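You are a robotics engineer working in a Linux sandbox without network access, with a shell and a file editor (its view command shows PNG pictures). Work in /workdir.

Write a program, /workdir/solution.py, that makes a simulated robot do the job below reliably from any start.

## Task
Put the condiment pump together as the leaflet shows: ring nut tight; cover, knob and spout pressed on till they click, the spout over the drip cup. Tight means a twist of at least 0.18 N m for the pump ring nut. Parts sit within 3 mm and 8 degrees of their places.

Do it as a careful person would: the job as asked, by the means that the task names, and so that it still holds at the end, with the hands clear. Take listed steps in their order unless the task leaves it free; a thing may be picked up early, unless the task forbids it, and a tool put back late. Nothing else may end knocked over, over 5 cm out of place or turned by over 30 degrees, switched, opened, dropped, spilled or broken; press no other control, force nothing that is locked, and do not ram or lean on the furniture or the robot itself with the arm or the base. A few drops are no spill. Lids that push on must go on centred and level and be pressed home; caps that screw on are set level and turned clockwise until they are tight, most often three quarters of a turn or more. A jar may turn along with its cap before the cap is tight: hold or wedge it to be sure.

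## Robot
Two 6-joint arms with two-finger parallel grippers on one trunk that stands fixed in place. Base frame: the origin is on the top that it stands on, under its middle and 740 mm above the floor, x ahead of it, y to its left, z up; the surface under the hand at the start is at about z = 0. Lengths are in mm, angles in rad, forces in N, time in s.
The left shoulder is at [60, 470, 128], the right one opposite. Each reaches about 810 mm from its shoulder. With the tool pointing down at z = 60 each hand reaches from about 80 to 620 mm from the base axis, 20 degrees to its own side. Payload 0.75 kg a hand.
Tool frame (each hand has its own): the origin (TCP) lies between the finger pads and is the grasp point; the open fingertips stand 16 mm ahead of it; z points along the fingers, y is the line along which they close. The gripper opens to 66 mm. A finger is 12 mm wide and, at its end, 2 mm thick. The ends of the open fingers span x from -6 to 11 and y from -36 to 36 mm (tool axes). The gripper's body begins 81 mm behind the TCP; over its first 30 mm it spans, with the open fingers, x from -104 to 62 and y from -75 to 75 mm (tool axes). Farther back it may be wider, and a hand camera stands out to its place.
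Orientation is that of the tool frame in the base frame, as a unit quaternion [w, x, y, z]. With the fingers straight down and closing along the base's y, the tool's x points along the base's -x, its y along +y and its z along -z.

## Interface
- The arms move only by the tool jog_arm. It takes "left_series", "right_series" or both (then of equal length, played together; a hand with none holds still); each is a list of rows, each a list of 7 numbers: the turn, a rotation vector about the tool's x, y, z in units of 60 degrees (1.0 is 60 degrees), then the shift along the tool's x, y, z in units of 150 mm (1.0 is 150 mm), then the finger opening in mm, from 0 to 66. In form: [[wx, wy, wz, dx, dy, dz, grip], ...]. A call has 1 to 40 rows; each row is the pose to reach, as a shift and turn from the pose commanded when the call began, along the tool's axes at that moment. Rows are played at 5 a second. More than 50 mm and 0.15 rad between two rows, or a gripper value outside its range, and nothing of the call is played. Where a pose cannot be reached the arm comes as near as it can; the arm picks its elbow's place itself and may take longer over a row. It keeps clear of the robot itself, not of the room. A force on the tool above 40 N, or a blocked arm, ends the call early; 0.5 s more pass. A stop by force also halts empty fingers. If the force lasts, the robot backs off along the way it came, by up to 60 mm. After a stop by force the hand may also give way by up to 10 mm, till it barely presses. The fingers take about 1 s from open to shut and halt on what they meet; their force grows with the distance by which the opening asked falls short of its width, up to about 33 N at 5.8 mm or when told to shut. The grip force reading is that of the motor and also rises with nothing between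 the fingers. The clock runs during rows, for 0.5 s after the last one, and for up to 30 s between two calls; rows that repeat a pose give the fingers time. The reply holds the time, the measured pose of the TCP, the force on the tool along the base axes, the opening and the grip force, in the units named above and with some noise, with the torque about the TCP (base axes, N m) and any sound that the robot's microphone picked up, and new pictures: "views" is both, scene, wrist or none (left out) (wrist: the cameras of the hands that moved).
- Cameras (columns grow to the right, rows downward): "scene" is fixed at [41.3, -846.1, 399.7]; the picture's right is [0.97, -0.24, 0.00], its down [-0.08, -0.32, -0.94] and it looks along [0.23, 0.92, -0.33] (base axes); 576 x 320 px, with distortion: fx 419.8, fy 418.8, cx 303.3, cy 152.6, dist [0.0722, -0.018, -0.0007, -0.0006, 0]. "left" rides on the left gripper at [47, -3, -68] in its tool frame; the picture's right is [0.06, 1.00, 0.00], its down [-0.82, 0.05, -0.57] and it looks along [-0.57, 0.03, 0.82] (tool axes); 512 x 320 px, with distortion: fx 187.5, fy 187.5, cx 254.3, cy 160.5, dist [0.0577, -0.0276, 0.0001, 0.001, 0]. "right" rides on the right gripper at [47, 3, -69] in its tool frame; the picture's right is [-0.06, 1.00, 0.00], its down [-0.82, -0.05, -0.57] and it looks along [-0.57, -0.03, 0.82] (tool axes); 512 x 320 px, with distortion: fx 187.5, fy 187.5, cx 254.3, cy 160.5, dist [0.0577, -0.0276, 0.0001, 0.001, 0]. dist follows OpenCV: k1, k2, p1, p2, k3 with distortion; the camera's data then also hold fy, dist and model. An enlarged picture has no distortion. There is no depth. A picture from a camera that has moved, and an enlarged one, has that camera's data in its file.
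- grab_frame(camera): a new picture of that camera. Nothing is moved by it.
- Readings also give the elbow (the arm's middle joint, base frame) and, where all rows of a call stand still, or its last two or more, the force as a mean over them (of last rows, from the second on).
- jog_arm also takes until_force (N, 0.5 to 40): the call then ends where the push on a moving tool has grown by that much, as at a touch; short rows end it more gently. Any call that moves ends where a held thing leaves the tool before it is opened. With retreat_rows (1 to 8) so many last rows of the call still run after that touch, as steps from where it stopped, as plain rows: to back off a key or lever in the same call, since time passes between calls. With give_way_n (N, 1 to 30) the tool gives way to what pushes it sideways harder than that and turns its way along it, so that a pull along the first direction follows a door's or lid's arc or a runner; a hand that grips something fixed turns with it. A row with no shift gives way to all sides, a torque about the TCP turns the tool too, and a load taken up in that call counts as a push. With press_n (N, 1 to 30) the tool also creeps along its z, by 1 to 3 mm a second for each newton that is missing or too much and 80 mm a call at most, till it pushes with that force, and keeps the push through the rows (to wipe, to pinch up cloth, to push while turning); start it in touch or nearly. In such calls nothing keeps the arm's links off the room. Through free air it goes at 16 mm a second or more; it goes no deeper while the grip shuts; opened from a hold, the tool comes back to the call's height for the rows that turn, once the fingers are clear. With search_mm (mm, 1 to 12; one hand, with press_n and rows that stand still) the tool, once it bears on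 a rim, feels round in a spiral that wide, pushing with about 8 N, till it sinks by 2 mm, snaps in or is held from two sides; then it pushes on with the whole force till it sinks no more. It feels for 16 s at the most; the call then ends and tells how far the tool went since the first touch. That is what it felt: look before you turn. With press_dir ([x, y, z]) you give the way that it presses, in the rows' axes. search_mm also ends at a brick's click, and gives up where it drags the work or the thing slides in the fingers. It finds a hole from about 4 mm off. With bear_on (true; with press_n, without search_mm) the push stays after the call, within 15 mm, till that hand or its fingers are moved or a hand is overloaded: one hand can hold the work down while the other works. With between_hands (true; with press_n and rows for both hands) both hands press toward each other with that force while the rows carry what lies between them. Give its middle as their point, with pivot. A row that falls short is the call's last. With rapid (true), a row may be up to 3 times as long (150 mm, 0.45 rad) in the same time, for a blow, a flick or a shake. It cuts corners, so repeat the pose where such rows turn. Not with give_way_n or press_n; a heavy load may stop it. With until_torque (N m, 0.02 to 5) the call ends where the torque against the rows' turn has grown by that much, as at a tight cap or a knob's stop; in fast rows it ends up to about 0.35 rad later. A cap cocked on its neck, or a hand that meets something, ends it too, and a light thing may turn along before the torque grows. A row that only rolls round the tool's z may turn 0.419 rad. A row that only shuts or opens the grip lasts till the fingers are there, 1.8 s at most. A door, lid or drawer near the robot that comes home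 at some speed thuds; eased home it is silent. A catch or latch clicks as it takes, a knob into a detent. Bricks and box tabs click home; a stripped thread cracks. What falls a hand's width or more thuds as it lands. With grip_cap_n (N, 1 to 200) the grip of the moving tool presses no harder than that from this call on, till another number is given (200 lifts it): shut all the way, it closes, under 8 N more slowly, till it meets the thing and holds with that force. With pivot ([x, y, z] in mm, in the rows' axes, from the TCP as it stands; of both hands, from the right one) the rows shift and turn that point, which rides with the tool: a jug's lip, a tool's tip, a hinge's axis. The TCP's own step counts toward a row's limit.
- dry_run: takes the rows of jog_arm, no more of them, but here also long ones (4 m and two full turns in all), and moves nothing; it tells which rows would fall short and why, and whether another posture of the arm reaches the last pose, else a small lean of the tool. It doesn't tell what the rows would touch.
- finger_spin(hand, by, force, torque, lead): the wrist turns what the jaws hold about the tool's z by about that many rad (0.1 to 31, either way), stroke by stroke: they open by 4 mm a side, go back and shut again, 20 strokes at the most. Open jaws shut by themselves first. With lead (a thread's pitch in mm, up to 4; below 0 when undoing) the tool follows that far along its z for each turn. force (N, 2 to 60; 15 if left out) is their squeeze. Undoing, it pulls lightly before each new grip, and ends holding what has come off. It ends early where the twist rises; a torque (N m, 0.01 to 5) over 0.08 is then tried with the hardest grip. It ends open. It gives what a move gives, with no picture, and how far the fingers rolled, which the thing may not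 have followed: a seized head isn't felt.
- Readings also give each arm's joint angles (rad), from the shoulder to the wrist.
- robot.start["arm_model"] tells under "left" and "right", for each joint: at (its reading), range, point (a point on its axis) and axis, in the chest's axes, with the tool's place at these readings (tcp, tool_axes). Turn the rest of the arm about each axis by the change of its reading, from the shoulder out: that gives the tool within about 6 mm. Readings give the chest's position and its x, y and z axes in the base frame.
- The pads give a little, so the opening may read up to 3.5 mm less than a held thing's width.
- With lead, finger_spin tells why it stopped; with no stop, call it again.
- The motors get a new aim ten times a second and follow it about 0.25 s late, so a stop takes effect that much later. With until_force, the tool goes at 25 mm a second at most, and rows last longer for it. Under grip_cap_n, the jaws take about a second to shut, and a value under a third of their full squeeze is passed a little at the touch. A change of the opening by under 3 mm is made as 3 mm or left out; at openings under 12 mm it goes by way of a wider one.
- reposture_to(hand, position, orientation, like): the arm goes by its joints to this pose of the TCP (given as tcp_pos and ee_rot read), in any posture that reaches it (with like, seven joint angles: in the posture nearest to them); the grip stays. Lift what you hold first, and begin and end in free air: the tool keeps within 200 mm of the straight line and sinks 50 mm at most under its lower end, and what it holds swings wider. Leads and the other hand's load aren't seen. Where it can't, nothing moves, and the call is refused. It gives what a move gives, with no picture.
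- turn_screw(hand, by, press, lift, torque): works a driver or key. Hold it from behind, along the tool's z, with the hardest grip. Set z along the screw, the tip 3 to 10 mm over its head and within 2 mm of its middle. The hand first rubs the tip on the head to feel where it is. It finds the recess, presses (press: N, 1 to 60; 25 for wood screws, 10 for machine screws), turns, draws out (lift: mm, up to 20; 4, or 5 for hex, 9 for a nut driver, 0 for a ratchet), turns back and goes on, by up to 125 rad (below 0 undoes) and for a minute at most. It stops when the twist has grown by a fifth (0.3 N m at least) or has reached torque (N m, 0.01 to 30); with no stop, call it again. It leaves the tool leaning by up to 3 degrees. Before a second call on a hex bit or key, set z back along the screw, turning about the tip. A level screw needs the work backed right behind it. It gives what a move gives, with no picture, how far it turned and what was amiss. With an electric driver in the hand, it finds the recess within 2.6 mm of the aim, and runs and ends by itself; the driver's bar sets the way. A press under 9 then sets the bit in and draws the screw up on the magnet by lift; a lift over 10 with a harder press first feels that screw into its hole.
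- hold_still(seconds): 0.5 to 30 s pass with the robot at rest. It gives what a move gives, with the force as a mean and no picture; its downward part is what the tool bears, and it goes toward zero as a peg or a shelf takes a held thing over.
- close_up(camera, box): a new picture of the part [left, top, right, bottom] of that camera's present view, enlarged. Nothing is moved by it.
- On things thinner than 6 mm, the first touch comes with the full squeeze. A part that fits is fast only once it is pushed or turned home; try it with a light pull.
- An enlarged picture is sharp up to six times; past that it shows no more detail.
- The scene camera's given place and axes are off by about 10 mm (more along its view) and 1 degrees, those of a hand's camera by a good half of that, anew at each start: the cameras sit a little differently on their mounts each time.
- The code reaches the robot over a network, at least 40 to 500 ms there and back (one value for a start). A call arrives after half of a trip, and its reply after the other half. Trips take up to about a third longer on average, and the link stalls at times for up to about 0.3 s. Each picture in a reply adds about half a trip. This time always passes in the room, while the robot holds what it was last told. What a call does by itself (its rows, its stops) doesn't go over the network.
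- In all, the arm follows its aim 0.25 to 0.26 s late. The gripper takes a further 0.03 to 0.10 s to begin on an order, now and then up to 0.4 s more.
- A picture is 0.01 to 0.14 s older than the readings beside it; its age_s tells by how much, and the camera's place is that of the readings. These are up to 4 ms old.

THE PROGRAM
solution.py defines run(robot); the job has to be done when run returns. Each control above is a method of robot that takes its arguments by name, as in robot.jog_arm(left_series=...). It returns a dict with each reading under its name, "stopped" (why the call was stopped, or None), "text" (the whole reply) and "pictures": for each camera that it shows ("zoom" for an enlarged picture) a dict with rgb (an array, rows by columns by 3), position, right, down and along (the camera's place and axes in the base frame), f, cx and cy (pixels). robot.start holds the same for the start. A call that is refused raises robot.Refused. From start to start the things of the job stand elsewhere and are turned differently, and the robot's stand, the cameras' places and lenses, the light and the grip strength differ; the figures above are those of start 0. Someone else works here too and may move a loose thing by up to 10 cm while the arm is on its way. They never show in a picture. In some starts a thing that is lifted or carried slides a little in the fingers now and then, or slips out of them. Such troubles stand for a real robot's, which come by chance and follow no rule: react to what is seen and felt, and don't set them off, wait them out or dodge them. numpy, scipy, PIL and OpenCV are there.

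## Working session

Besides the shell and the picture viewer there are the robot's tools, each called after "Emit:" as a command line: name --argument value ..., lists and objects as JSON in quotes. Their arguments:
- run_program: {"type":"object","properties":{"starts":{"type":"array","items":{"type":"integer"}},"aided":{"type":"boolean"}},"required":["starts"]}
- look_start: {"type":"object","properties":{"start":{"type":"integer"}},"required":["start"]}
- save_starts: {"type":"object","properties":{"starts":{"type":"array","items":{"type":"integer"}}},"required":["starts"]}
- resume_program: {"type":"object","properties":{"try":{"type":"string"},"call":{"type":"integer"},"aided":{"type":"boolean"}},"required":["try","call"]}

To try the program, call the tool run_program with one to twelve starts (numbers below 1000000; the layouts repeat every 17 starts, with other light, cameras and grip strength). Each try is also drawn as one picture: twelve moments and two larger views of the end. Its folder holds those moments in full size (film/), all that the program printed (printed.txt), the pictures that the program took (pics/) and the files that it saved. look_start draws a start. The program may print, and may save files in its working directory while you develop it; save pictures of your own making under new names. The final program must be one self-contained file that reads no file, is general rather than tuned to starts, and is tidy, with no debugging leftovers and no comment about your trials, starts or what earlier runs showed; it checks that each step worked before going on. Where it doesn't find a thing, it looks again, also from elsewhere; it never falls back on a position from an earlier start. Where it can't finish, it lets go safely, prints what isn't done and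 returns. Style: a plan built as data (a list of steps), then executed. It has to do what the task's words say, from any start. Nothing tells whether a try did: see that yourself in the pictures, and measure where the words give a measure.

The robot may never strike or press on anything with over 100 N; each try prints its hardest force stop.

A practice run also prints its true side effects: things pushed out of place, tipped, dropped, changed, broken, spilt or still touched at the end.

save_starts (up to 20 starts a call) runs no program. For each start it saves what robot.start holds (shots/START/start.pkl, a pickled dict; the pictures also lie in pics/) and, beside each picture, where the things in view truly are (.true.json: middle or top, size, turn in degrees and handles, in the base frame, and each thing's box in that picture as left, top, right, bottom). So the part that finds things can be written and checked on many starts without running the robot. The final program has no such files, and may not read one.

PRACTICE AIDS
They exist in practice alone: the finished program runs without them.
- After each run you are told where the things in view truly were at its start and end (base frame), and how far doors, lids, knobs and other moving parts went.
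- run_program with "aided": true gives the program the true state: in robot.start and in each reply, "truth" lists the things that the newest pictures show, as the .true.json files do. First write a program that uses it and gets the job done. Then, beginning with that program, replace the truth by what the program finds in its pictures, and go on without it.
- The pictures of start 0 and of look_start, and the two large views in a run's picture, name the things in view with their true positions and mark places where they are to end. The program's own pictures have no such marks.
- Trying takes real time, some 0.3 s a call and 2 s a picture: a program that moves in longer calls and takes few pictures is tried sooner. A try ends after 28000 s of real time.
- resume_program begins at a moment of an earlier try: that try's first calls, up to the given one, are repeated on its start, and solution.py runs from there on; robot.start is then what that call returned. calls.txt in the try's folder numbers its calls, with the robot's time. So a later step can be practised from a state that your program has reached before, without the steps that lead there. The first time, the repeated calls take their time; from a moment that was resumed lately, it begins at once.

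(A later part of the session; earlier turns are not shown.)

Emit:
run_program --starts '[1000,1001,1002,1003,1004,1005,1006,1007,1008,1009,1010,1011]'

```text
start 1000: the program ran to its end; ended at 2042 s after 874 calls; force stops 0; side effects: none; picture: runs/050_start1000/film.png
truly, at the start (base frame, mm): pump jar middle [317.0, -2.0, 56.0], turned -111.0 degrees; pump barrel middle [392.0, 266.0, 62.0], turned 96.0 degrees; valve ball middle [135.0, 360.0, 7.0], turned 4.0 degrees; pump spring middle [446.0, 432.0, 32.0], turned 149.0 degrees; pump plunger middle [382.0, -220.0, 49.0], turned 90.0 degrees; portion collar middle [467.0, -234.0, 12.0], turned -4.0 degrees; drip cup middle [452.0, -376.0, 19.0], turned -95.0 degrees; pump cover middle [272.0, 265.0, 20.0], turned -55.0 degrees; pump ring nut middle [237.0, -220.0, 17.0], turned -90.0 degrees; pump knob middle [179.0, -324.0, 18.0], turned 131.0 degrees; pump spout middle [344.0, -369.0, 30.0], turned -110.0 degrees; green drying tray middle [327.0, -295.0, 8.0], turned -90.0 degrees; condiment pump leaflet middle [597.0, 10.0, 133.0], turned -90.0 degrees; blue drying tray middle [327.0, 315.0, 15.0], turned -90.0 degrees
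truly, at the end (base frame, mm): pump jar middle [317.0, -2.0, 56.0], turned -111.0 degrees; pump barrel middle [349.0, -15.0, 89.0], turned 89.0 degrees; valve ball middle [349.0, -15.0, 41.0], turned 80.0 degrees; pump spring middle [350.0, -15.0, 81.0], turned -73.0 degrees; pump plunger middle [349.0, -15.0, 153.0], turned 143.0 degrees; portion collar middle [349.0, -15.0, 159.0], turned 96.0 degrees; drip cup middle [256.0, 22.0, 27.0], turned 94.0 degrees; pump cover middle [349.0, -15.0, 120.0], turned -111.0 degrees; pump ring nut middle [349.0, -15.0, 139.0], turned 163.0 degrees; pump knob middle [349.0, -15.0, 202.0], turned 7.0 degrees; pump spout middle [284.0, 12.0, 145.0], turned -113.0 degrees; green drying tray middle [327.0, -295.0, 8.0], turned -90.0 degrees; blue drying tray middle [327.0, 315.0, 15.0], turned -90.0 degrees
cover: clicked home
nut: tight at 0.50 N m
knob: clicked home
spout: clicked home
The pump is together.

start 1001: the program ran to its end; ended at 1996 s after 866 calls; force stops 0; side effects: none; picture: runs/050_start1001/film.png
truly, at the start (base frame, mm): pump jar middle [286.0, -7.0, 56.0], turned -96.0 degrees; pump barrel middle [474.0, 398.0, 62.0], turned -41.0 degrees; valve ball middle [175.0, 402.0, 11.0], turned 66.0 degrees; pump spring middle [402.0, 317.0, 32.0], turned -151.0 degrees; pump plunger middle [382.0, -220.0, 49.0], turned 90.0 degrees; portion collar middle [304.0, -250.0, 12.0], turned 7.0 degrees; drip cup middle [382.0, -305.0, 19.0], turned -1.0 degrees; pump cover middle [272.0, 265.0, 20.0], turned -55.0 degrees; pump ring nut middle [237.0, -220.0, 17.0], turned -90.0 degrees; pump knob middle [199.0, -296.0, 18.0], turned -99.0 degrees; pump spout middle [344.0, -369.0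, 30.0], turned -110.0 degrees; green drying tray middle [327.0, -295.0, 8.0], turned -90.0 degrees; condiment pump leaflet middle [597.0, 10.0, 133.0], turned -90.0 degrees; blue drying tray middle [327.0, 315.0, 15.0], turned -90.0 degrees
truly, at the end (base frame, mm): pump jar middle [286.0, -7.0, 56.0], turned -96.0 degrees; pump barrel middle [321.0, -12.0, 89.0], turned -91.0 degrees; valve ball middle [321.0, -12.0, 41.0], turned -71.0 degrees; pump spring middle [320.0, -11.0, 81.0], turned -79.0 degrees; pump plunger middle [321.0, -11.0, 153.0], turned 113.0 degrees; portion collar middle [321.0, -11.0, 159.0], turned -105.0 degrees; drip cup middle [222.0, 0.0, 27.0], turned 114.0 degrees; pump cover middle [321.0, -11.0, 120.0], turned -97.0 degrees; pump ring nut middle [321.0, -11.0, 139.0], turned -174.0 degrees; pump knob middle [321.0, -11.0, 202.0], turned 151.0 degrees; pump spout middle [251.0, -3.0, 145.0], turned -96.0 degrees; blue drying tray middle [327.0, 315.0, 15.0], turned -90.0 degrees; green drying tray middle [327.0, -295.0, 8.0], turned -90.0 degrees
cover: clicked home
nut: tight at 0.64 N m
knob: clicked home
spout: clicked home
The pump is together.

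start 1002: the program ran to its end; ended at 1980 s after 917 calls; force stops 0; side effects: none; picture: runs/050_start1002/film.png
truly, at the start (base frame, mm): pump jar middle [295.0, 45.0, 56.0], turned -118.0 degrees; pump barrel middle [409.0, 297.0, 62.0], turned -149.0 degrees; pump plunger middle [382.0, -220.0, 49.0], turned 90.0 degrees; portion collar middle [359.0, -320.0, 12.0], turned -154.0 degrees; drip cup middle [454.0, -218.0, 19.0], turned 38.0 degrees; pump cover middle [272.0, 265.0, 20.0], turned -55.0 degrees; pump ring nut middle [251.0, -280.0, 17.0], turned 148.0 degrees; pump knob middle [237.0, -355.0, 18.0], turned 162.0 degrees; pump spout middle [344.0, -369.0, 30.0], turned -110.0 degrees; green drying tray middle [327.0, -295.0, 8.0], turned -90.0 degrees; condiment pump leaflet middle [597.0, 10.0, 133.0], turned -90.0 degrees; blue drying tray middle [327.0, 315.0, 15.0], turned -90.0 degrees
truly, at the end (base frame, mm): pump jar middle [295.0, 45.0, 56.0], turned -117.0 degrees; pump barrel middle [326.0, 29.0, 89.0], turned 127.0 degrees; valve ball middle [326.0, 29.0, 41.0], turned 23.0 degrees; pump spring middle [326.0, 29.0, 81.0], turned 114.0 degrees; pump plunger middle [326.0, 29.0, 153.0], turned -162.0 degrees; portion collar middle [326.0, 30.0, 159.0], turned 122.0 degrees; drip cup middle [237.0, 74.0, 27.0], turned -169.0 degrees; pump cover middle [326.0, 29.0, 120.0], turned -118.0 degrees; pump ring nut middle [326.0, 29.0, 139.0], turned -8.0 degrees; pump knob middle [326.0, 29.0, 202.0], turned 118.0 degrees; pump spout middle [264.0, 63.0, 145.0], turned -118.0 degrees; green drying tray middle [327.0, -295.0, 8.0], turned -90.0 degrees; blue drying tray middle [327.0, 315.0, 15.0], turned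 -90.0 degrees
cover: clicked home
nut: tight at 0.45 N m
knob: clicked home
spout: clicked home
The pump is together.

start 1003: the program ran to its end; ended at 2101 s after 887 calls; force stops 0; side effects: none; picture: runs/050_start1003/film.png
truly, at the start (base frame, mm): pump jar middle [285.0, 31.0, 56.0], turned -115.0 degrees; pump barrel middle [390.0, 241.0, 62.0], turned -124.0 degrees; pump spring middle [372.0, 428.0, 32.0], turned 151.0 degrees; pump plunger middle [382.0, -220.0, 49.0], turned 90.0 degrees; portion collar middle [315.0, -286.0, 12.0], turned 153.0 degrees; drip cup middle [414.0, -305.0, 19.0], turned 70.0 degrees; pump cover middle [249.0, 284.0, 20.0], turned -107.0 degrees; pump ring nut middle [204.0, -225.0, 17.0], turned 57.0 degrees; pump knob middle [237.0, -356.0, 18.0], turned -2.0 degrees; pump spout middle [344.0, -369.0, 30.0], turned -110.0 degrees; condiment pump leaflet middle [597.0, 10.0, 133.0], turned -90.0 degrees; green drying tray middle [327.0, -295.0, 8.0], turned -90.0 degrees; blue drying tray middle [327.0, 315.0, 15.0], turned -90.0 degrees
truly, at the end (base frame, mm): pump jar middle [286.0, 32.0, 56.0], turned -114.0 degrees; pump barrel middle [318.0, 18.0, 89.0], turned 138.0 degrees; valve ball middle [318.0, 18.0, 41.0], turned 99.0 degrees; pump spring middle [318.0, 18.0, 81.0], turned -154.0 degrees; pump plunger middle [318.0, 18.0, 153.0], turned 126.0 degrees; portion collar middle [318.0, 18.0, 159.0], turned 55.0 degrees; drip cup middle [227.0, 59.0, 27.0], turned 168.0 degrees; pump cover middle [318.0, 18.0, 120.0], turned -115.0 degrees; pump ring nut middle [318.0, 18.0, 139.0], turned -64.0 degrees; pump knob middle [318.0, 18.0, 202.0], turned -55.0 degrees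; pump spout middle [254.0, 48.0, 145.0], turned -114.0 degrees; blue drying tray middle [327.0, 315.0, 15.0], turned -90.0 degrees; green drying tray middle [327.0, -295.0, 8.0], turned -90.0 degrees
cover: clicked home
nut: tight at 0.45 N m
knob: clicked home
spout: clicked home
The pump is together.

start 1004: the program ran to its end; ended at 1921 s after 855 calls; force stops 0; side effects: none; picture: runs/050_start1004/film.png
truly, at the start (base frame, mm): pump jar middle [339.0, -60.0, 56.0], turned -120.0 degrees; pump barrel middle [330.0, 333.0, 62.0], turned -90.0 degrees; valve ball middle [137.0, 137.0, 7.0], turned -12.0 degrees; pump spring middle [408.0, 247.0, 32.0], turned 83.0 degrees; pump plunger middle [382.0, -270.0, 49.0], turned 90.0 degrees; portion collar middle [279.0, -418.0, 12.0], turned -29.0 degrees; drip cup middle [429.0, -393.0, 19.0], turned 11.0 degrees; pump cover middle [221.0, 206.0, 20.0], turned -1.0 degrees; pump ring nut middle [274.0, -275.0, 17.0], turned 120.0 degrees; pump knob middle [184.0, -341.0, 18.0], turned 35.0 degrees; pump spout middle [399.0, -490.0, 15.0], turned -99.0 degrees; blue drying tray middle [327.0, 265.0, 15.0], turned -90.0 degrees; green drying tray middle [327.0, -345.0, 8.0], turned -90.0 degrees
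truly, at the end (base frame, mm): pump jar middle [339.0, -60.0, 56.0], turned -120.0 degrees; pump barrel middle [369.0, -77.0, 89.0], turned -60.0 degrees; pump spring middle [369.0, -77.0, 81.0], turned 127.0 degrees; pump plunger middle [369.0, -78.0, 153.0], turned 121.0 degrees; portion collar middle [369.0, -78.0, 159.0], turned -73.0 degrees; drip cup middle [282.0, -28.0, 27.0], turned 101.0 degrees; pump cover middle [369.0, -78.0, 120.0], turned -120.0 degrees; pump ring nut middle [369.0, -78.0, 139.0], turned 22.0 degrees; pump knob middle [369.0, -78.0, 202.0], turned -54.0 degrees; pump spout middle [308.0, -42.0, 145.0], turned -121.0 degrees; green drying tray middle [327.0, -345.0, 8.0], turned -90.0 degrees; blue drying tray middle [327.0, 265.0, 15.0], turned -90.0 degrees
cover: clicked home
nut: tight at 0.43 N m
knob: clicked home
spout: clicked home
The pump is together.

start 1005: the program ran to its end; ended at 2169 s after 916 calls; force stops 0; side effects: none; picture: runs/050_start1005/film.png
truly, at the start (base frame, mm): pump jar middle [328.0, 14.0, 56.0], turned -99.0 degrees; pump barrel middle [433.0, 417.0, 62.0], turned 41.0 degrees; pump spring middle [392.0, 263.0, 32.0], turned 41.0 degrees; pump plunger middle [382.0, -220.0, 49.0], turned 90.0 degrees; portion collar middle [466.0, -213.0, 12.0], turned 138.0 degrees; drip cup middle [296.0, -271.0, 19.0], turned -40.0 degrees; pump cover middle [242.0, 282.0, 20.0], turned 65.0 degrees; pump ring nut middle [274.0, -184.0, 17.0], turned -128.0 degrees; pump knob middle [97.0, -270.0, 14.0], turned 50.0 degrees; pump spout middle [345.0, -369.0, 30.0], turned -110.0 degrees; green drying tray middle [327.0, -295.0, 8.0], turned -90.0 degrees; condiment pump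 leaflet middle [597.0, 10.0, 133.0], turned -90.0 degrees; blue drying tray middle [327.0, 315.0, 15.0], turned -90.0 degrees
truly, at the end (base frame, mm): pump jar middle [328.0, 14.0, 56.0], turned -99.0 degrees; pump barrel middle [362.0, 8.0, 89.0], turned -53.0 degrees; valve ball middle [362.0, 8.0, 41.0], turned -70.0 degrees; pump spring middle [363.0, 7.0, 81.0], turned 25.0 degrees; pump plunger middle [362.0, 8.0, 153.0], turned 160.0 degrees; portion collar middle [362.0, 8.0, 159.0], turned -98.0 degrees; drip cup middle [264.0, 23.0, 27.0], turned 42.0 degrees; pump cover middle [363.0, 9.0, 120.0], turned -99.0 degrees; pump ring nut middle [363.0, 9.0, 139.0], turned 171.0 degrees; pump knob middle [362.0, 8.0, 202.0], turned -34.0 degrees; pump spout middle [293.0, 21.0, 145.0], turned -101.0 degrees; blue drying tray middle [327.0, 315.0, 15.0], turned -90.0 degrees; green drying tray middle [328.0, -295.0, 8.0], turned -90.0 degrees
cover: clicked home
plunger: the right arm was stopped: stopped in row 10 (right hand): the held thing left the tool; the commanded pose is now the measured one
nut: tight at 0.53 N m
knob: clicked home
spout: clicked home
The pump is together.

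start 1006: the program ran to its end; ended at 2212 s after 1031 calls; force stops 0; side effects: none; picture: runs/050_start1006/film.png
truly, at the start (base frame, mm): pump jar middle [360.0, -45.0, 56.0], turned -94.0 degrees; pump barrel middle [320.0, 426.0, 62.0], turned -69.0 degrees; valve ball middle [197.0, 382.0, 11.0], turned 169.0 degrees; pump spring middle [448.0, 299.0, 32.0], turned 0.0 degrees; pump plunger middle [382.0, -220.0, 49.0], turned 90.0 degrees; portion collar middle [441.0, -329.0, 12.0], turned -97.0 degrees; drip cup middle [447.0, -249.0, 19.0], turned -143.0 degrees; pump cover middle [272.0, 265.0, 20.0], turned -55.0 degrees; pump ring nut middle [201.0, -201.0, 17.0], turned -54.0 degrees; pump knob middle [76.0, -294.0, 14.0], turned 112.0 degrees; pump spout middle [344.0, -369.0, 30.0], turned -110.0 degrees; green drying tray middle [327.0, -295.0, 8.0], turned -90.0 degrees; condiment pump leaflet middle [597.0, 10.0, 133.0], turned -90.0 degrees; blue drying tray middle [327.0, 315.0, 15.0], turned -90.0 degrees
truly, at the end (base frame, mm): pump jar middle [360.0, -49.0, 56.0], turned -96.0 degrees; pump barrel middle [395.0, -52.0, 89.0], turned 177.0 degrees; valve ball middle [395.0, -52.0, 41.0], turned -52.0 degrees; pump spring middle [395.0, -52.0, 81.0], turned -119.0 degrees; pump plunger middle [395.0, -52.0, 153.0], turned 113.0 degrees; portion collar middle [395.0, -52.0, 159.0], turned -146.0 degrees; drip cup middle [296.0, -42.0, 27.0], turned -29.0 degrees; pump cover middle [395.0, -52.0, 120.0], turned -95.0 degrees; pump ring nut middle [395.0, -52.0, 139.0], turned 91.0 degrees; pump knob middle [395.0, -52.0, 202.0], turned 19.0 degrees; pump spout middle [325.0, -45.0, 145.0], turned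 -96.0 degrees; green drying tray middle [327.0, -295.0, 8.0], turned -90.0 degrees; blue drying tray middle [327.0, 315.0, 15.0], turned -90.0 degrees
cover: clicked home
nut: tight at 0.58 N m
knob: clicked home
spout: the spout did not click
spout: clicked home
The pump is together.

start 1007: the program ran to its end; ended at 2102 s after 903 calls; force stops 0; side effects: none; picture: runs/050_start1007/film.png
truly, at the start (base frame, mm): pump jar middle [337.0, -45.0, 56.0], turned -79.0 degrees; pump barrel middle [451.0, 316.0, 62.0], turned 5.0 degrees; valve ball middle [204.0, 390.0, 11.0], turned -145.0 degrees; pump spring middle [287.0, 435.0, 32.0], turned 30.0 degrees; pump plunger middle [382.0, -220.0, 49.0], turned 90.0 degrees; portion collar middle [294.0, -261.0, 12.0], turned -153.0 degrees; drip cup middle [447.0, -402.0, 19.0], turned -31.0 degrees; pump cover middle [219.0, 290.0, 20.0], turned -90.0 degrees; pump ring nut middle [240.0, -196.0, 17.0], turned -48.0 degrees; pump knob middle [207.0, -327.0, 18.0], turned -2.0 degrees; pump spout middle [344.0, -369.0, 30.0], turned -110.0 degrees; condiment pump leaflet middle [597.0, 10.0, 133.0], turned -90.0 degrees; green drying tray middle [327.0, -295.0, 8.0], turned -90.0 degrees; blue drying tray middle [327.0, 315.0, 15.0], turned -90.0 degrees
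truly, at the end (base frame, mm): pump jar middle [337.0, -46.0, 56.0], turned -80.0 degrees; pump barrel middle [371.0, -40.0, 89.0], turned -14.0 degrees; valve ball middle [371.0, -40.0, 41.0], turned 0.0 degrees; pump spring middle [372.0, -41.0, 81.0], turned 120.0 degrees; pump plunger middle [371.0, -40.0, 153.0], turned 121.0 degrees; portion collar middle [371.0, -40.0, 159.0], turned 96.0 degrees; drip cup middle [273.0, -57.0, 27.0], turned -36.0 degrees; pump cover middle [371.0, -40.0, 120.0], turned -80.0 degrees; pump ring nut middle [371.0, -40.0, 139.0], turned -108.0 degrees; pump knob middle [371.0, -40.0, 202.0], turned -126.0 degrees; pump spout middle [302.0, -52.0, 145.0], turned -79.0 degrees; blue drying tray middle [327.0, 315.0, 15.0], turned -90.0 degrees; green drying tray middle [327.0, -295.0, 8.0], turned -90.0 degrees
cover: clicked home
nut: tight at 0.39 N m
collar: the collar has moved
knob: clicked home
spout: clicked home
The pump is together.

start 1008: the program ran to its end; ended at 2501 s after 1012 calls; force stops 0; side effects: none; picture: runs/050_start1008/film.png
truly, at the start (base frame, mm): pump jar middle [355.0, 6.0, 56.0], turned -120.0 degrees; pump barrel middle [446.0, 312.0, 62.0], turned -113.0 degrees; valve ball middle [234.0, 441.0, 11.0], turned -104.0 degrees; pump spring middle [293.0, 418.0, 32.0], turned -149.0 degrees; pump plunger middle [382.0, -220.0, 49.0], turned 90.0 degrees; portion collar middle [437.0, -346.0, 12.0], turned -148.0 degrees; drip cup middle [333.0, -295.0, 19.0], turned 140.0 degrees; pump cover middle [262.0, 263.0, 20.0], turned 20.0 degrees; pump ring nut middle [270.0, -202.0, 17.0], turned 75.0 degrees; pump knob middle [218.0, -278.0, 18.0], turned 76.0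 degrees; pump spout middle [344.0, -369.0, 30.0], turned -110.0 degrees; green drying tray middle [327.0, -295.0, 8.0], turned -90.0 degrees; condiment pump leaflet middle [597.0, 10.0, 133.0], turned -90.0 degrees; blue drying tray middle [327.0, 315.0, 15.0], turned -90.0 degrees
truly, at the end (base frame, mm): pump jar middle [355.0, 6.0, 56.0], turned -121.0 degrees; pump barrel middle [386.0, -12.0, 89.0], turned -174.0 degrees; valve ball middle [386.0, -12.0, 41.0], turned -113.0 degrees; pump spring middle [385.0, -11.0, 81.0], turned -52.0 degrees; pump plunger middle [386.0, -12.0, 153.0], turned 150.0 degrees; portion collar middle [385.0, -12.0, 159.0], turned 154.0 degrees; drip cup middle [299.0, 39.0, 27.0], turned -57.0 degrees; pump cover middle [385.0, -12.0, 120.0], turned -121.0 degrees; pump ring nut middle [385.0, -12.0, 139.0], turned -58.0 degrees; pump knob middle [386.0, -12.0, 202.0], turned -59.0 degrees; pump spout middle [325.0, 25.0, 145.0], turned -122.0 degrees; blue drying tray middle [327.0, 315.0, 15.0], turned -90.0 degrees; green drying tray middle [327.0, -295.0, 8.0], turned -90.0 degrees
cover: the cover has moved
cover: clicked home
nut: tight at 0.72 N m
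knob: clicked home
spout: clicked home
The pump is together.

start 1009: the program ran to its end; ended at 2339 s after 918 calls; force stops 0; side effects: none; picture: runs/050_start1009/film.png
truly, at the start (base frame, mm): pump jar middle [339.0, 11.0, 56.0], turned -58.0 degrees; pump barrel middle [352.0, 331.0, 62.0], turned 121.0 degrees; valve ball middle [267.0, 443.0, 11.0], turned 54.0 degrees; pump spring middle [353.0, 278.0, 32.0], turned -39.0 degrees; pump plunger middle [382.0, -220.0, 49.0], turned 90.0 degrees; portion collar middle [312.0, -220.0, 12.0], turned 90.0 degrees; drip cup middle [309.0, -278.0, 19.0], turned 44.0 degrees; pump cover middle [223.0, 270.0, 20.0], turned 118.0 degrees; pump ring nut middle [237.0, -220.0, 17.0], turned -90.0 degrees; pump knob middle [74.0, -274.0, 14.0], turned 50.0 degrees; pump spout middle [344.0, -369.0, 30.0], turned -110.0 degrees; condiment pump leaflet middle [597.0, 10.0, 133.0], turned -90.0 degrees; green drying tray middle [327.0, -295.0, 8.0], turned -90.0 degrees; blue drying tray middle [327.0, 315.0, 15.0], turned -90.0 degrees
truly, at the end (base frame, mm): pump jar middle [339.0, 11.0, 56.0], turned -58.0 degrees; pump barrel middle [369.0, 29.0, 89.0], turned 47.0 degrees; valve ball middle [369.0, 29.0, 41.0], turned -133.0 degrees; pump plunger middle [369.0, 29.0, 153.0], turned 89.0 degrees; portion collar middle [369.0, 28.0, 159.0], turned -45.0 degrees; drip cup middle [284.0, -23.0, 27.0], turned -29.0 degrees; pump cover middle [369.0, 29.0, 120.0], turned -58.0 degrees; pump ring nut middle [369.0, 29.0, 139.0], turned 84.0 degrees; pump knob middle [369.0, 29.0, 202.0], turned -41.0 degrees; pump spout middle [309.0, -8.0, 145.0], turned -58.0 degrees; green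 drying tray middle [327.0, -295.0, 8.0], turned -90.0 degrees; blue drying tray middle [327.0, 315.0, 15.0], turned -90.0 degrees
cover: the cover has moved
cover: clicked home
nut: tight at 0.48 N m
knob: clicked home
spout: clicked home
The pump is together.

start 1010: the program ran to its end; ended at 2111 s after 864 calls; force stops 0; side effects: none; picture: runs/050_start1010/film.png
truly, at the start (base frame, mm): pump jar middle [288.0, 84.0, 56.0], turned -72.0 degrees; pump barrel middle [456.0, 284.0, 62.0], turned -141.0 degrees; valve ball middle [229.0, 471.0, 11.0], turned 104.0 degrees; pump spring middle [452.0, 410.0, 32.0], turned 173.0 degrees; pump plunger middle [353.0, -170.0, 49.0], turned 84.0 degrees; portion collar middle [377.0, -307.0, 12.0], turned 130.0 degrees; drip cup middle [309.0, -222.0, 19.0], turned -22.0 degrees; pump cover middle [272.0, 315.0, 20.0], turned -55.0 degrees; pump ring nut middle [209.0, -156.0, 17.0], turned -96.0 degrees; pump knob middle [192.0, -274.0, 18.0], turned 16.0 degrees; pump spout middle [303.0, -388.0, 14.0], turned -120.0 degrees; green drying tray middle [291.0, -239.0, 8.0], turned -96.0 degrees; condiment pump leaflet middle [597.0, 60.0, 133.0], turned -90.0 degrees; blue drying tray middle [327.0, 365.0, 15.0], turned -90.0 degrees
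truly, at the end (base frame, mm): pump jar middle [288.0, 84.0, 56.0], turned -72.0 degrees; pump barrel middle [322.0, 95.0, 89.0], turned 177.0 degrees; valve ball middle [322.0, 95.0, 41.0], turned 179.0 degrees; pump spring middle [322.0, 94.0, 81.0], turned -178.0 degrees; pump plunger middle [322.0, 95.0, 153.0], turned 57.0 degrees; portion collar middle [322.0, 95.0, 159.0], turned 78.0 degrees; drip cup middle [227.0, 63.0, 27.0], turned -95.0 degrees; pump cover middle [322.0, 94.0, 120.0], turned -73.0 degrees; pump ring nut middle [322.0, 94.0, 139.0], turned 143.0 degrees; pump knob middle [322.0, 95.0, 202.0], turned -25.0 degrees; pump spout middle [254.0, 73.0, 145.0], turned -72.0 degrees; blue drying tray middle [327.0, 365.0, 15.0], turned -90.0 degrees; green drying tray middle [291.0, -239.0, 8.0], turned -96.0 degrees
cover: clicked home
nut: tight at 0.52 N m
knob: clicked home
spout: clicked home
The pump is together.

start 1011: the program ran to its end; ended at 3435 s after 1179 calls; force stops 0; side effects: none; picture: runs/050_start1011/film.png
truly, at the start (base frame, mm): pump jar middle [296.0, 6.0, 56.0], turned -74.0 degrees; pump barrel middle [318.0, 424.0, 62.0], turned -139.0 degrees; valve ball middle [236.0, 429.0, 11.0], turned -74.0 degrees; pump spring middle [430.0, 318.0, 32.0], turned -50.0 degrees; pump plunger middle [382.0, -220.0, 49.0], turned 90.0 degrees; portion collar middle [312.0, -220.0, 12.0], turned 90.0 degrees; drip cup middle [360.0, -280.0, 19.0], turned 48.0 degrees; pump cover middle [237.0, 270.0, 20.0], turned -27.0 degrees; pump ring nut middle [247.0, -242.0, 17.0], turned -91.0 degrees; pump knob middle [181.0, -337.0, 18.0], turned 21.0 degrees; pump spout middle [391.0, -431.0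, 15.0], turned -150.0 degrees; green drying tray middle [327.0, -295.0, 8.0], turned -90.0 degrees; condiment pump leaflet middle [597.0, 10.0, 133.0], turned -90.0 degrees; blue drying tray middle [327.0, 315.0, 15.0], turned -90.0 degrees
truly, at the end (base frame, mm): pump jar middle [296.0, 6.0, 56.0], turned -74.0 degrees; pump barrel middle [330.0, 15.0, 89.0], turned 144.0 degrees; valve ball middle [330.0, 15.0, 41.0], turned 156.0 degrees; pump spring middle [330.0, 15.0, 81.0], turned -28.0 degrees; pump plunger middle [330.0, 15.0, 153.0], turned 120.0 degrees; portion collar middle [330.0, 15.0, 159.0], turned -30.0 degrees; drip cup middle [234.0, -12.0, 27.0], turned -44.0 degrees; pump cover middle [330.0, 16.0, 120.0], turned -74.0 degrees; pump ring nut middle [330.0, 16.0, 139.0], turned 128.0 degrees; pump knob middle [330.0, 15.0, 202.0], turned -83.0 degrees; pump spout middle [262.0, -3.0, 145.0], turned -75.0 degrees; blue drying tray middle [327.0, 315.0, 15.0], turned -90.0 degrees; green drying tray middle [327.0, -296.0, 8.0], turned -90.0 degrees
cover: clicked home
nut: tight at 0.42 N m
knob: clicked home
spout: the spout has moved
spout: the spout has moved
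spout: clicked home
The pump is together.
```

```bash
cd /workdir && ls runs/050_start1004 runs/050_start1004/film && ls runs/050_start1004/pics | wc -l
```

```text
runs/050_start1004:
calls.txt
film
film.png
pics
printed.txt
solution.py

runs/050_start1004/film:
00_0s.png
01_48s.png
02_101s.png
03_177s.png
04_282s.png
05_447s.png
06_691s.png
07_859s.png
08_1068s.png
09_1319s.png
10_1626s.png
11_1921s.png
646
```

View /workdir/runs/050_start1004/film.png

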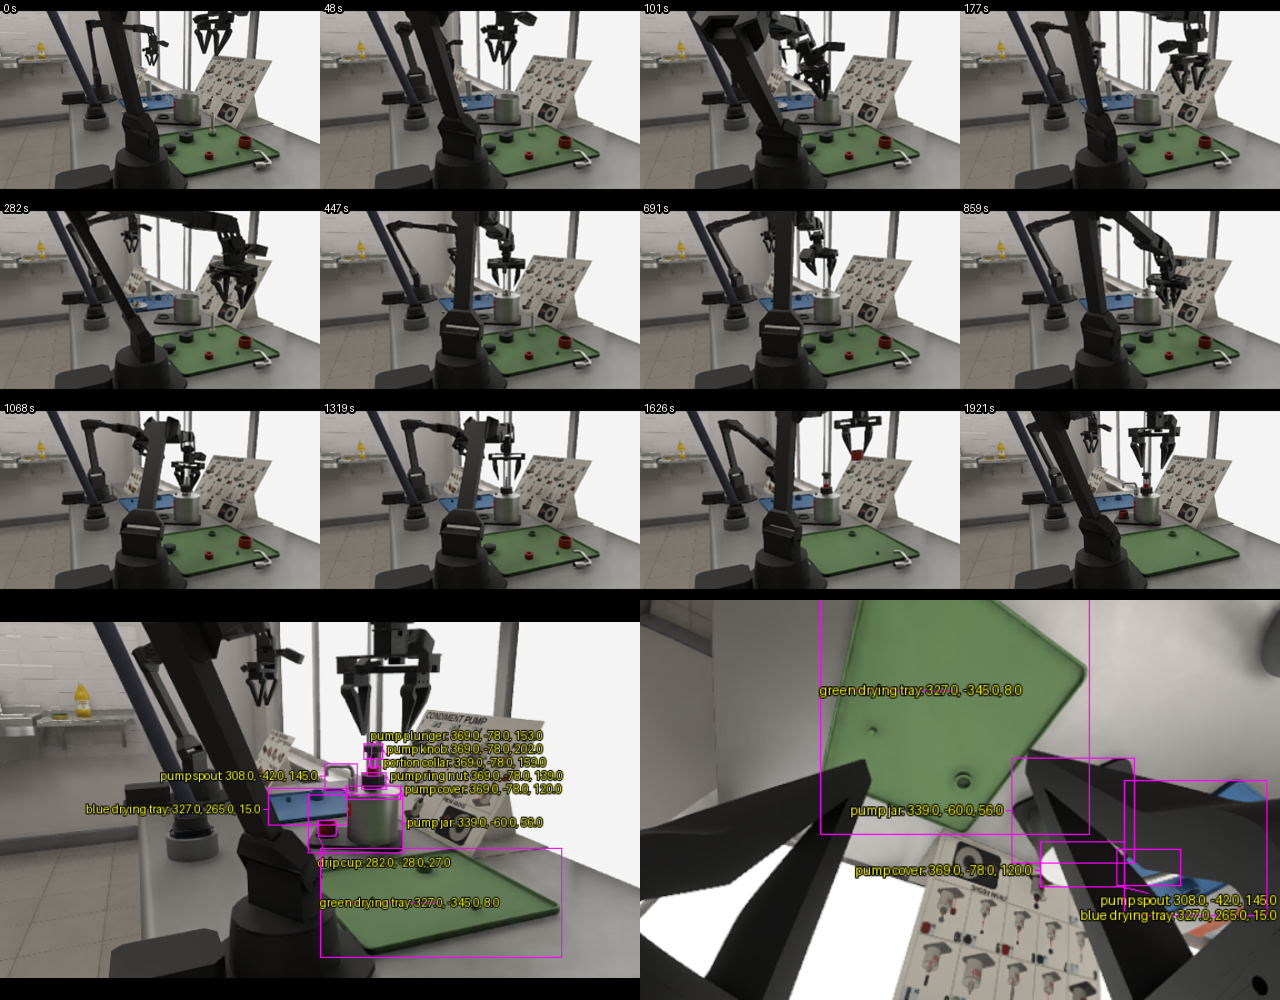

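View /workdir/runs/050_start1009/film.png

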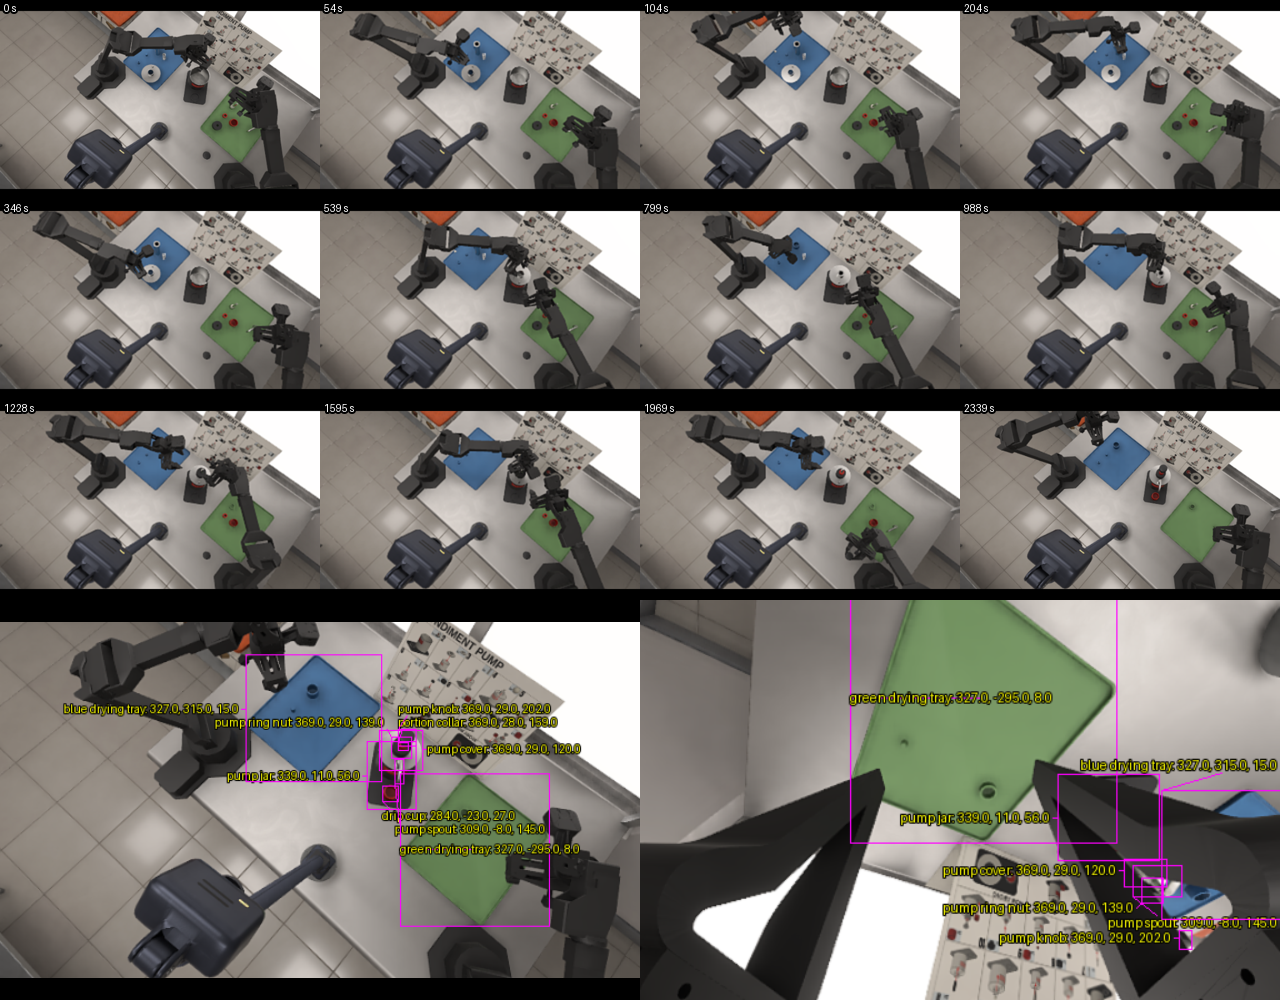

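```bash
cd /workdir; cat mont.py; head -30 runs/050_start1004/calls.txt; ls runs/050_start1004/pics | head -20
```

```text
import sys,cv2,numpy as np
def mont(files,out,cols=3,scale=1.0,label=False):
    ims=[cv2.imread(f) if isinstance(f,str) else f for f in files]
    h=max(i.shape[0] for i in ims); w=max(i.shape[1] for i in ims)
    o=[]
    for f,i in zip(files,ims):
        c=np.zeros((h,w,3),np.uint8); c[:i.shape[0],:i.shape[1]]=i
        if scale!=1: c=cv2.resize(c,None,fx=scale,fy=scale,interpolation=cv2.INTER_AREA if scale<1 else cv2.INTER_CUBIC)
        if label and isinstance(f,str): cv2.putText(c,f.split('/')[-1][:-4],(3,14),0,0.5,(0,255,255),1)
        o.append(c)
    while len(o)%cols: o.append(np.zeros_like(o[0]))
    cv2.imwrite(out,np.vstack([np.hstack(o[j:j+cols]) for j in range(0,len(o),cols)]))
if __name__=='__main__':
    mont(sys.argv[4:],sys.argv[1],int(sys.argv[2]),float(sys.argv[3]),True)
1 5.2 s jog_arm
2 6.3 s jog_arm
3 6.6 s grab_frame
4 11.1 s jog_arm
5 11.3 s grab_frame
6 16.1 s jog_arm
7 16.3 s grab_frame
8 16.7 s close_up
9 17.1 s close_up
10 18.8 s jog_arm
11 24.1 s jog_arm
12 26.8 s jog_arm
13 27.0 s grab_frame
14 27.4 s close_up
15 27.8 s close_up
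16 29.5 s jog_arm
17 34.7 s jog_arm
18 39.3 s jog_arm
19 39.5 s grab_frame
20 39.9 s close_up
21 40.3 s close_up
22 42.3 s jog_arm
23 47.6 s jog_arm
24 49.3 s jog_arm
25 49.5 s grab_frame
26 49.9 s close_up
27 50.3 s close_up
28 52.0 s jog_arm
29 57.2 s jog_arm
30 61.7 s jog_arm
000_left.json
000_left.png
000_right.json
000_right.png
000_scene.json
000_scene.png
004_left.json
004_left.png
007_right.json
007_right.png
009_left.json
009_left.png
011_zoom.json
011_zoom.png
012_zoom.json
012_zoom.png
017_left.json
017_left.png
018_zoom.json
018_zoom.png
```

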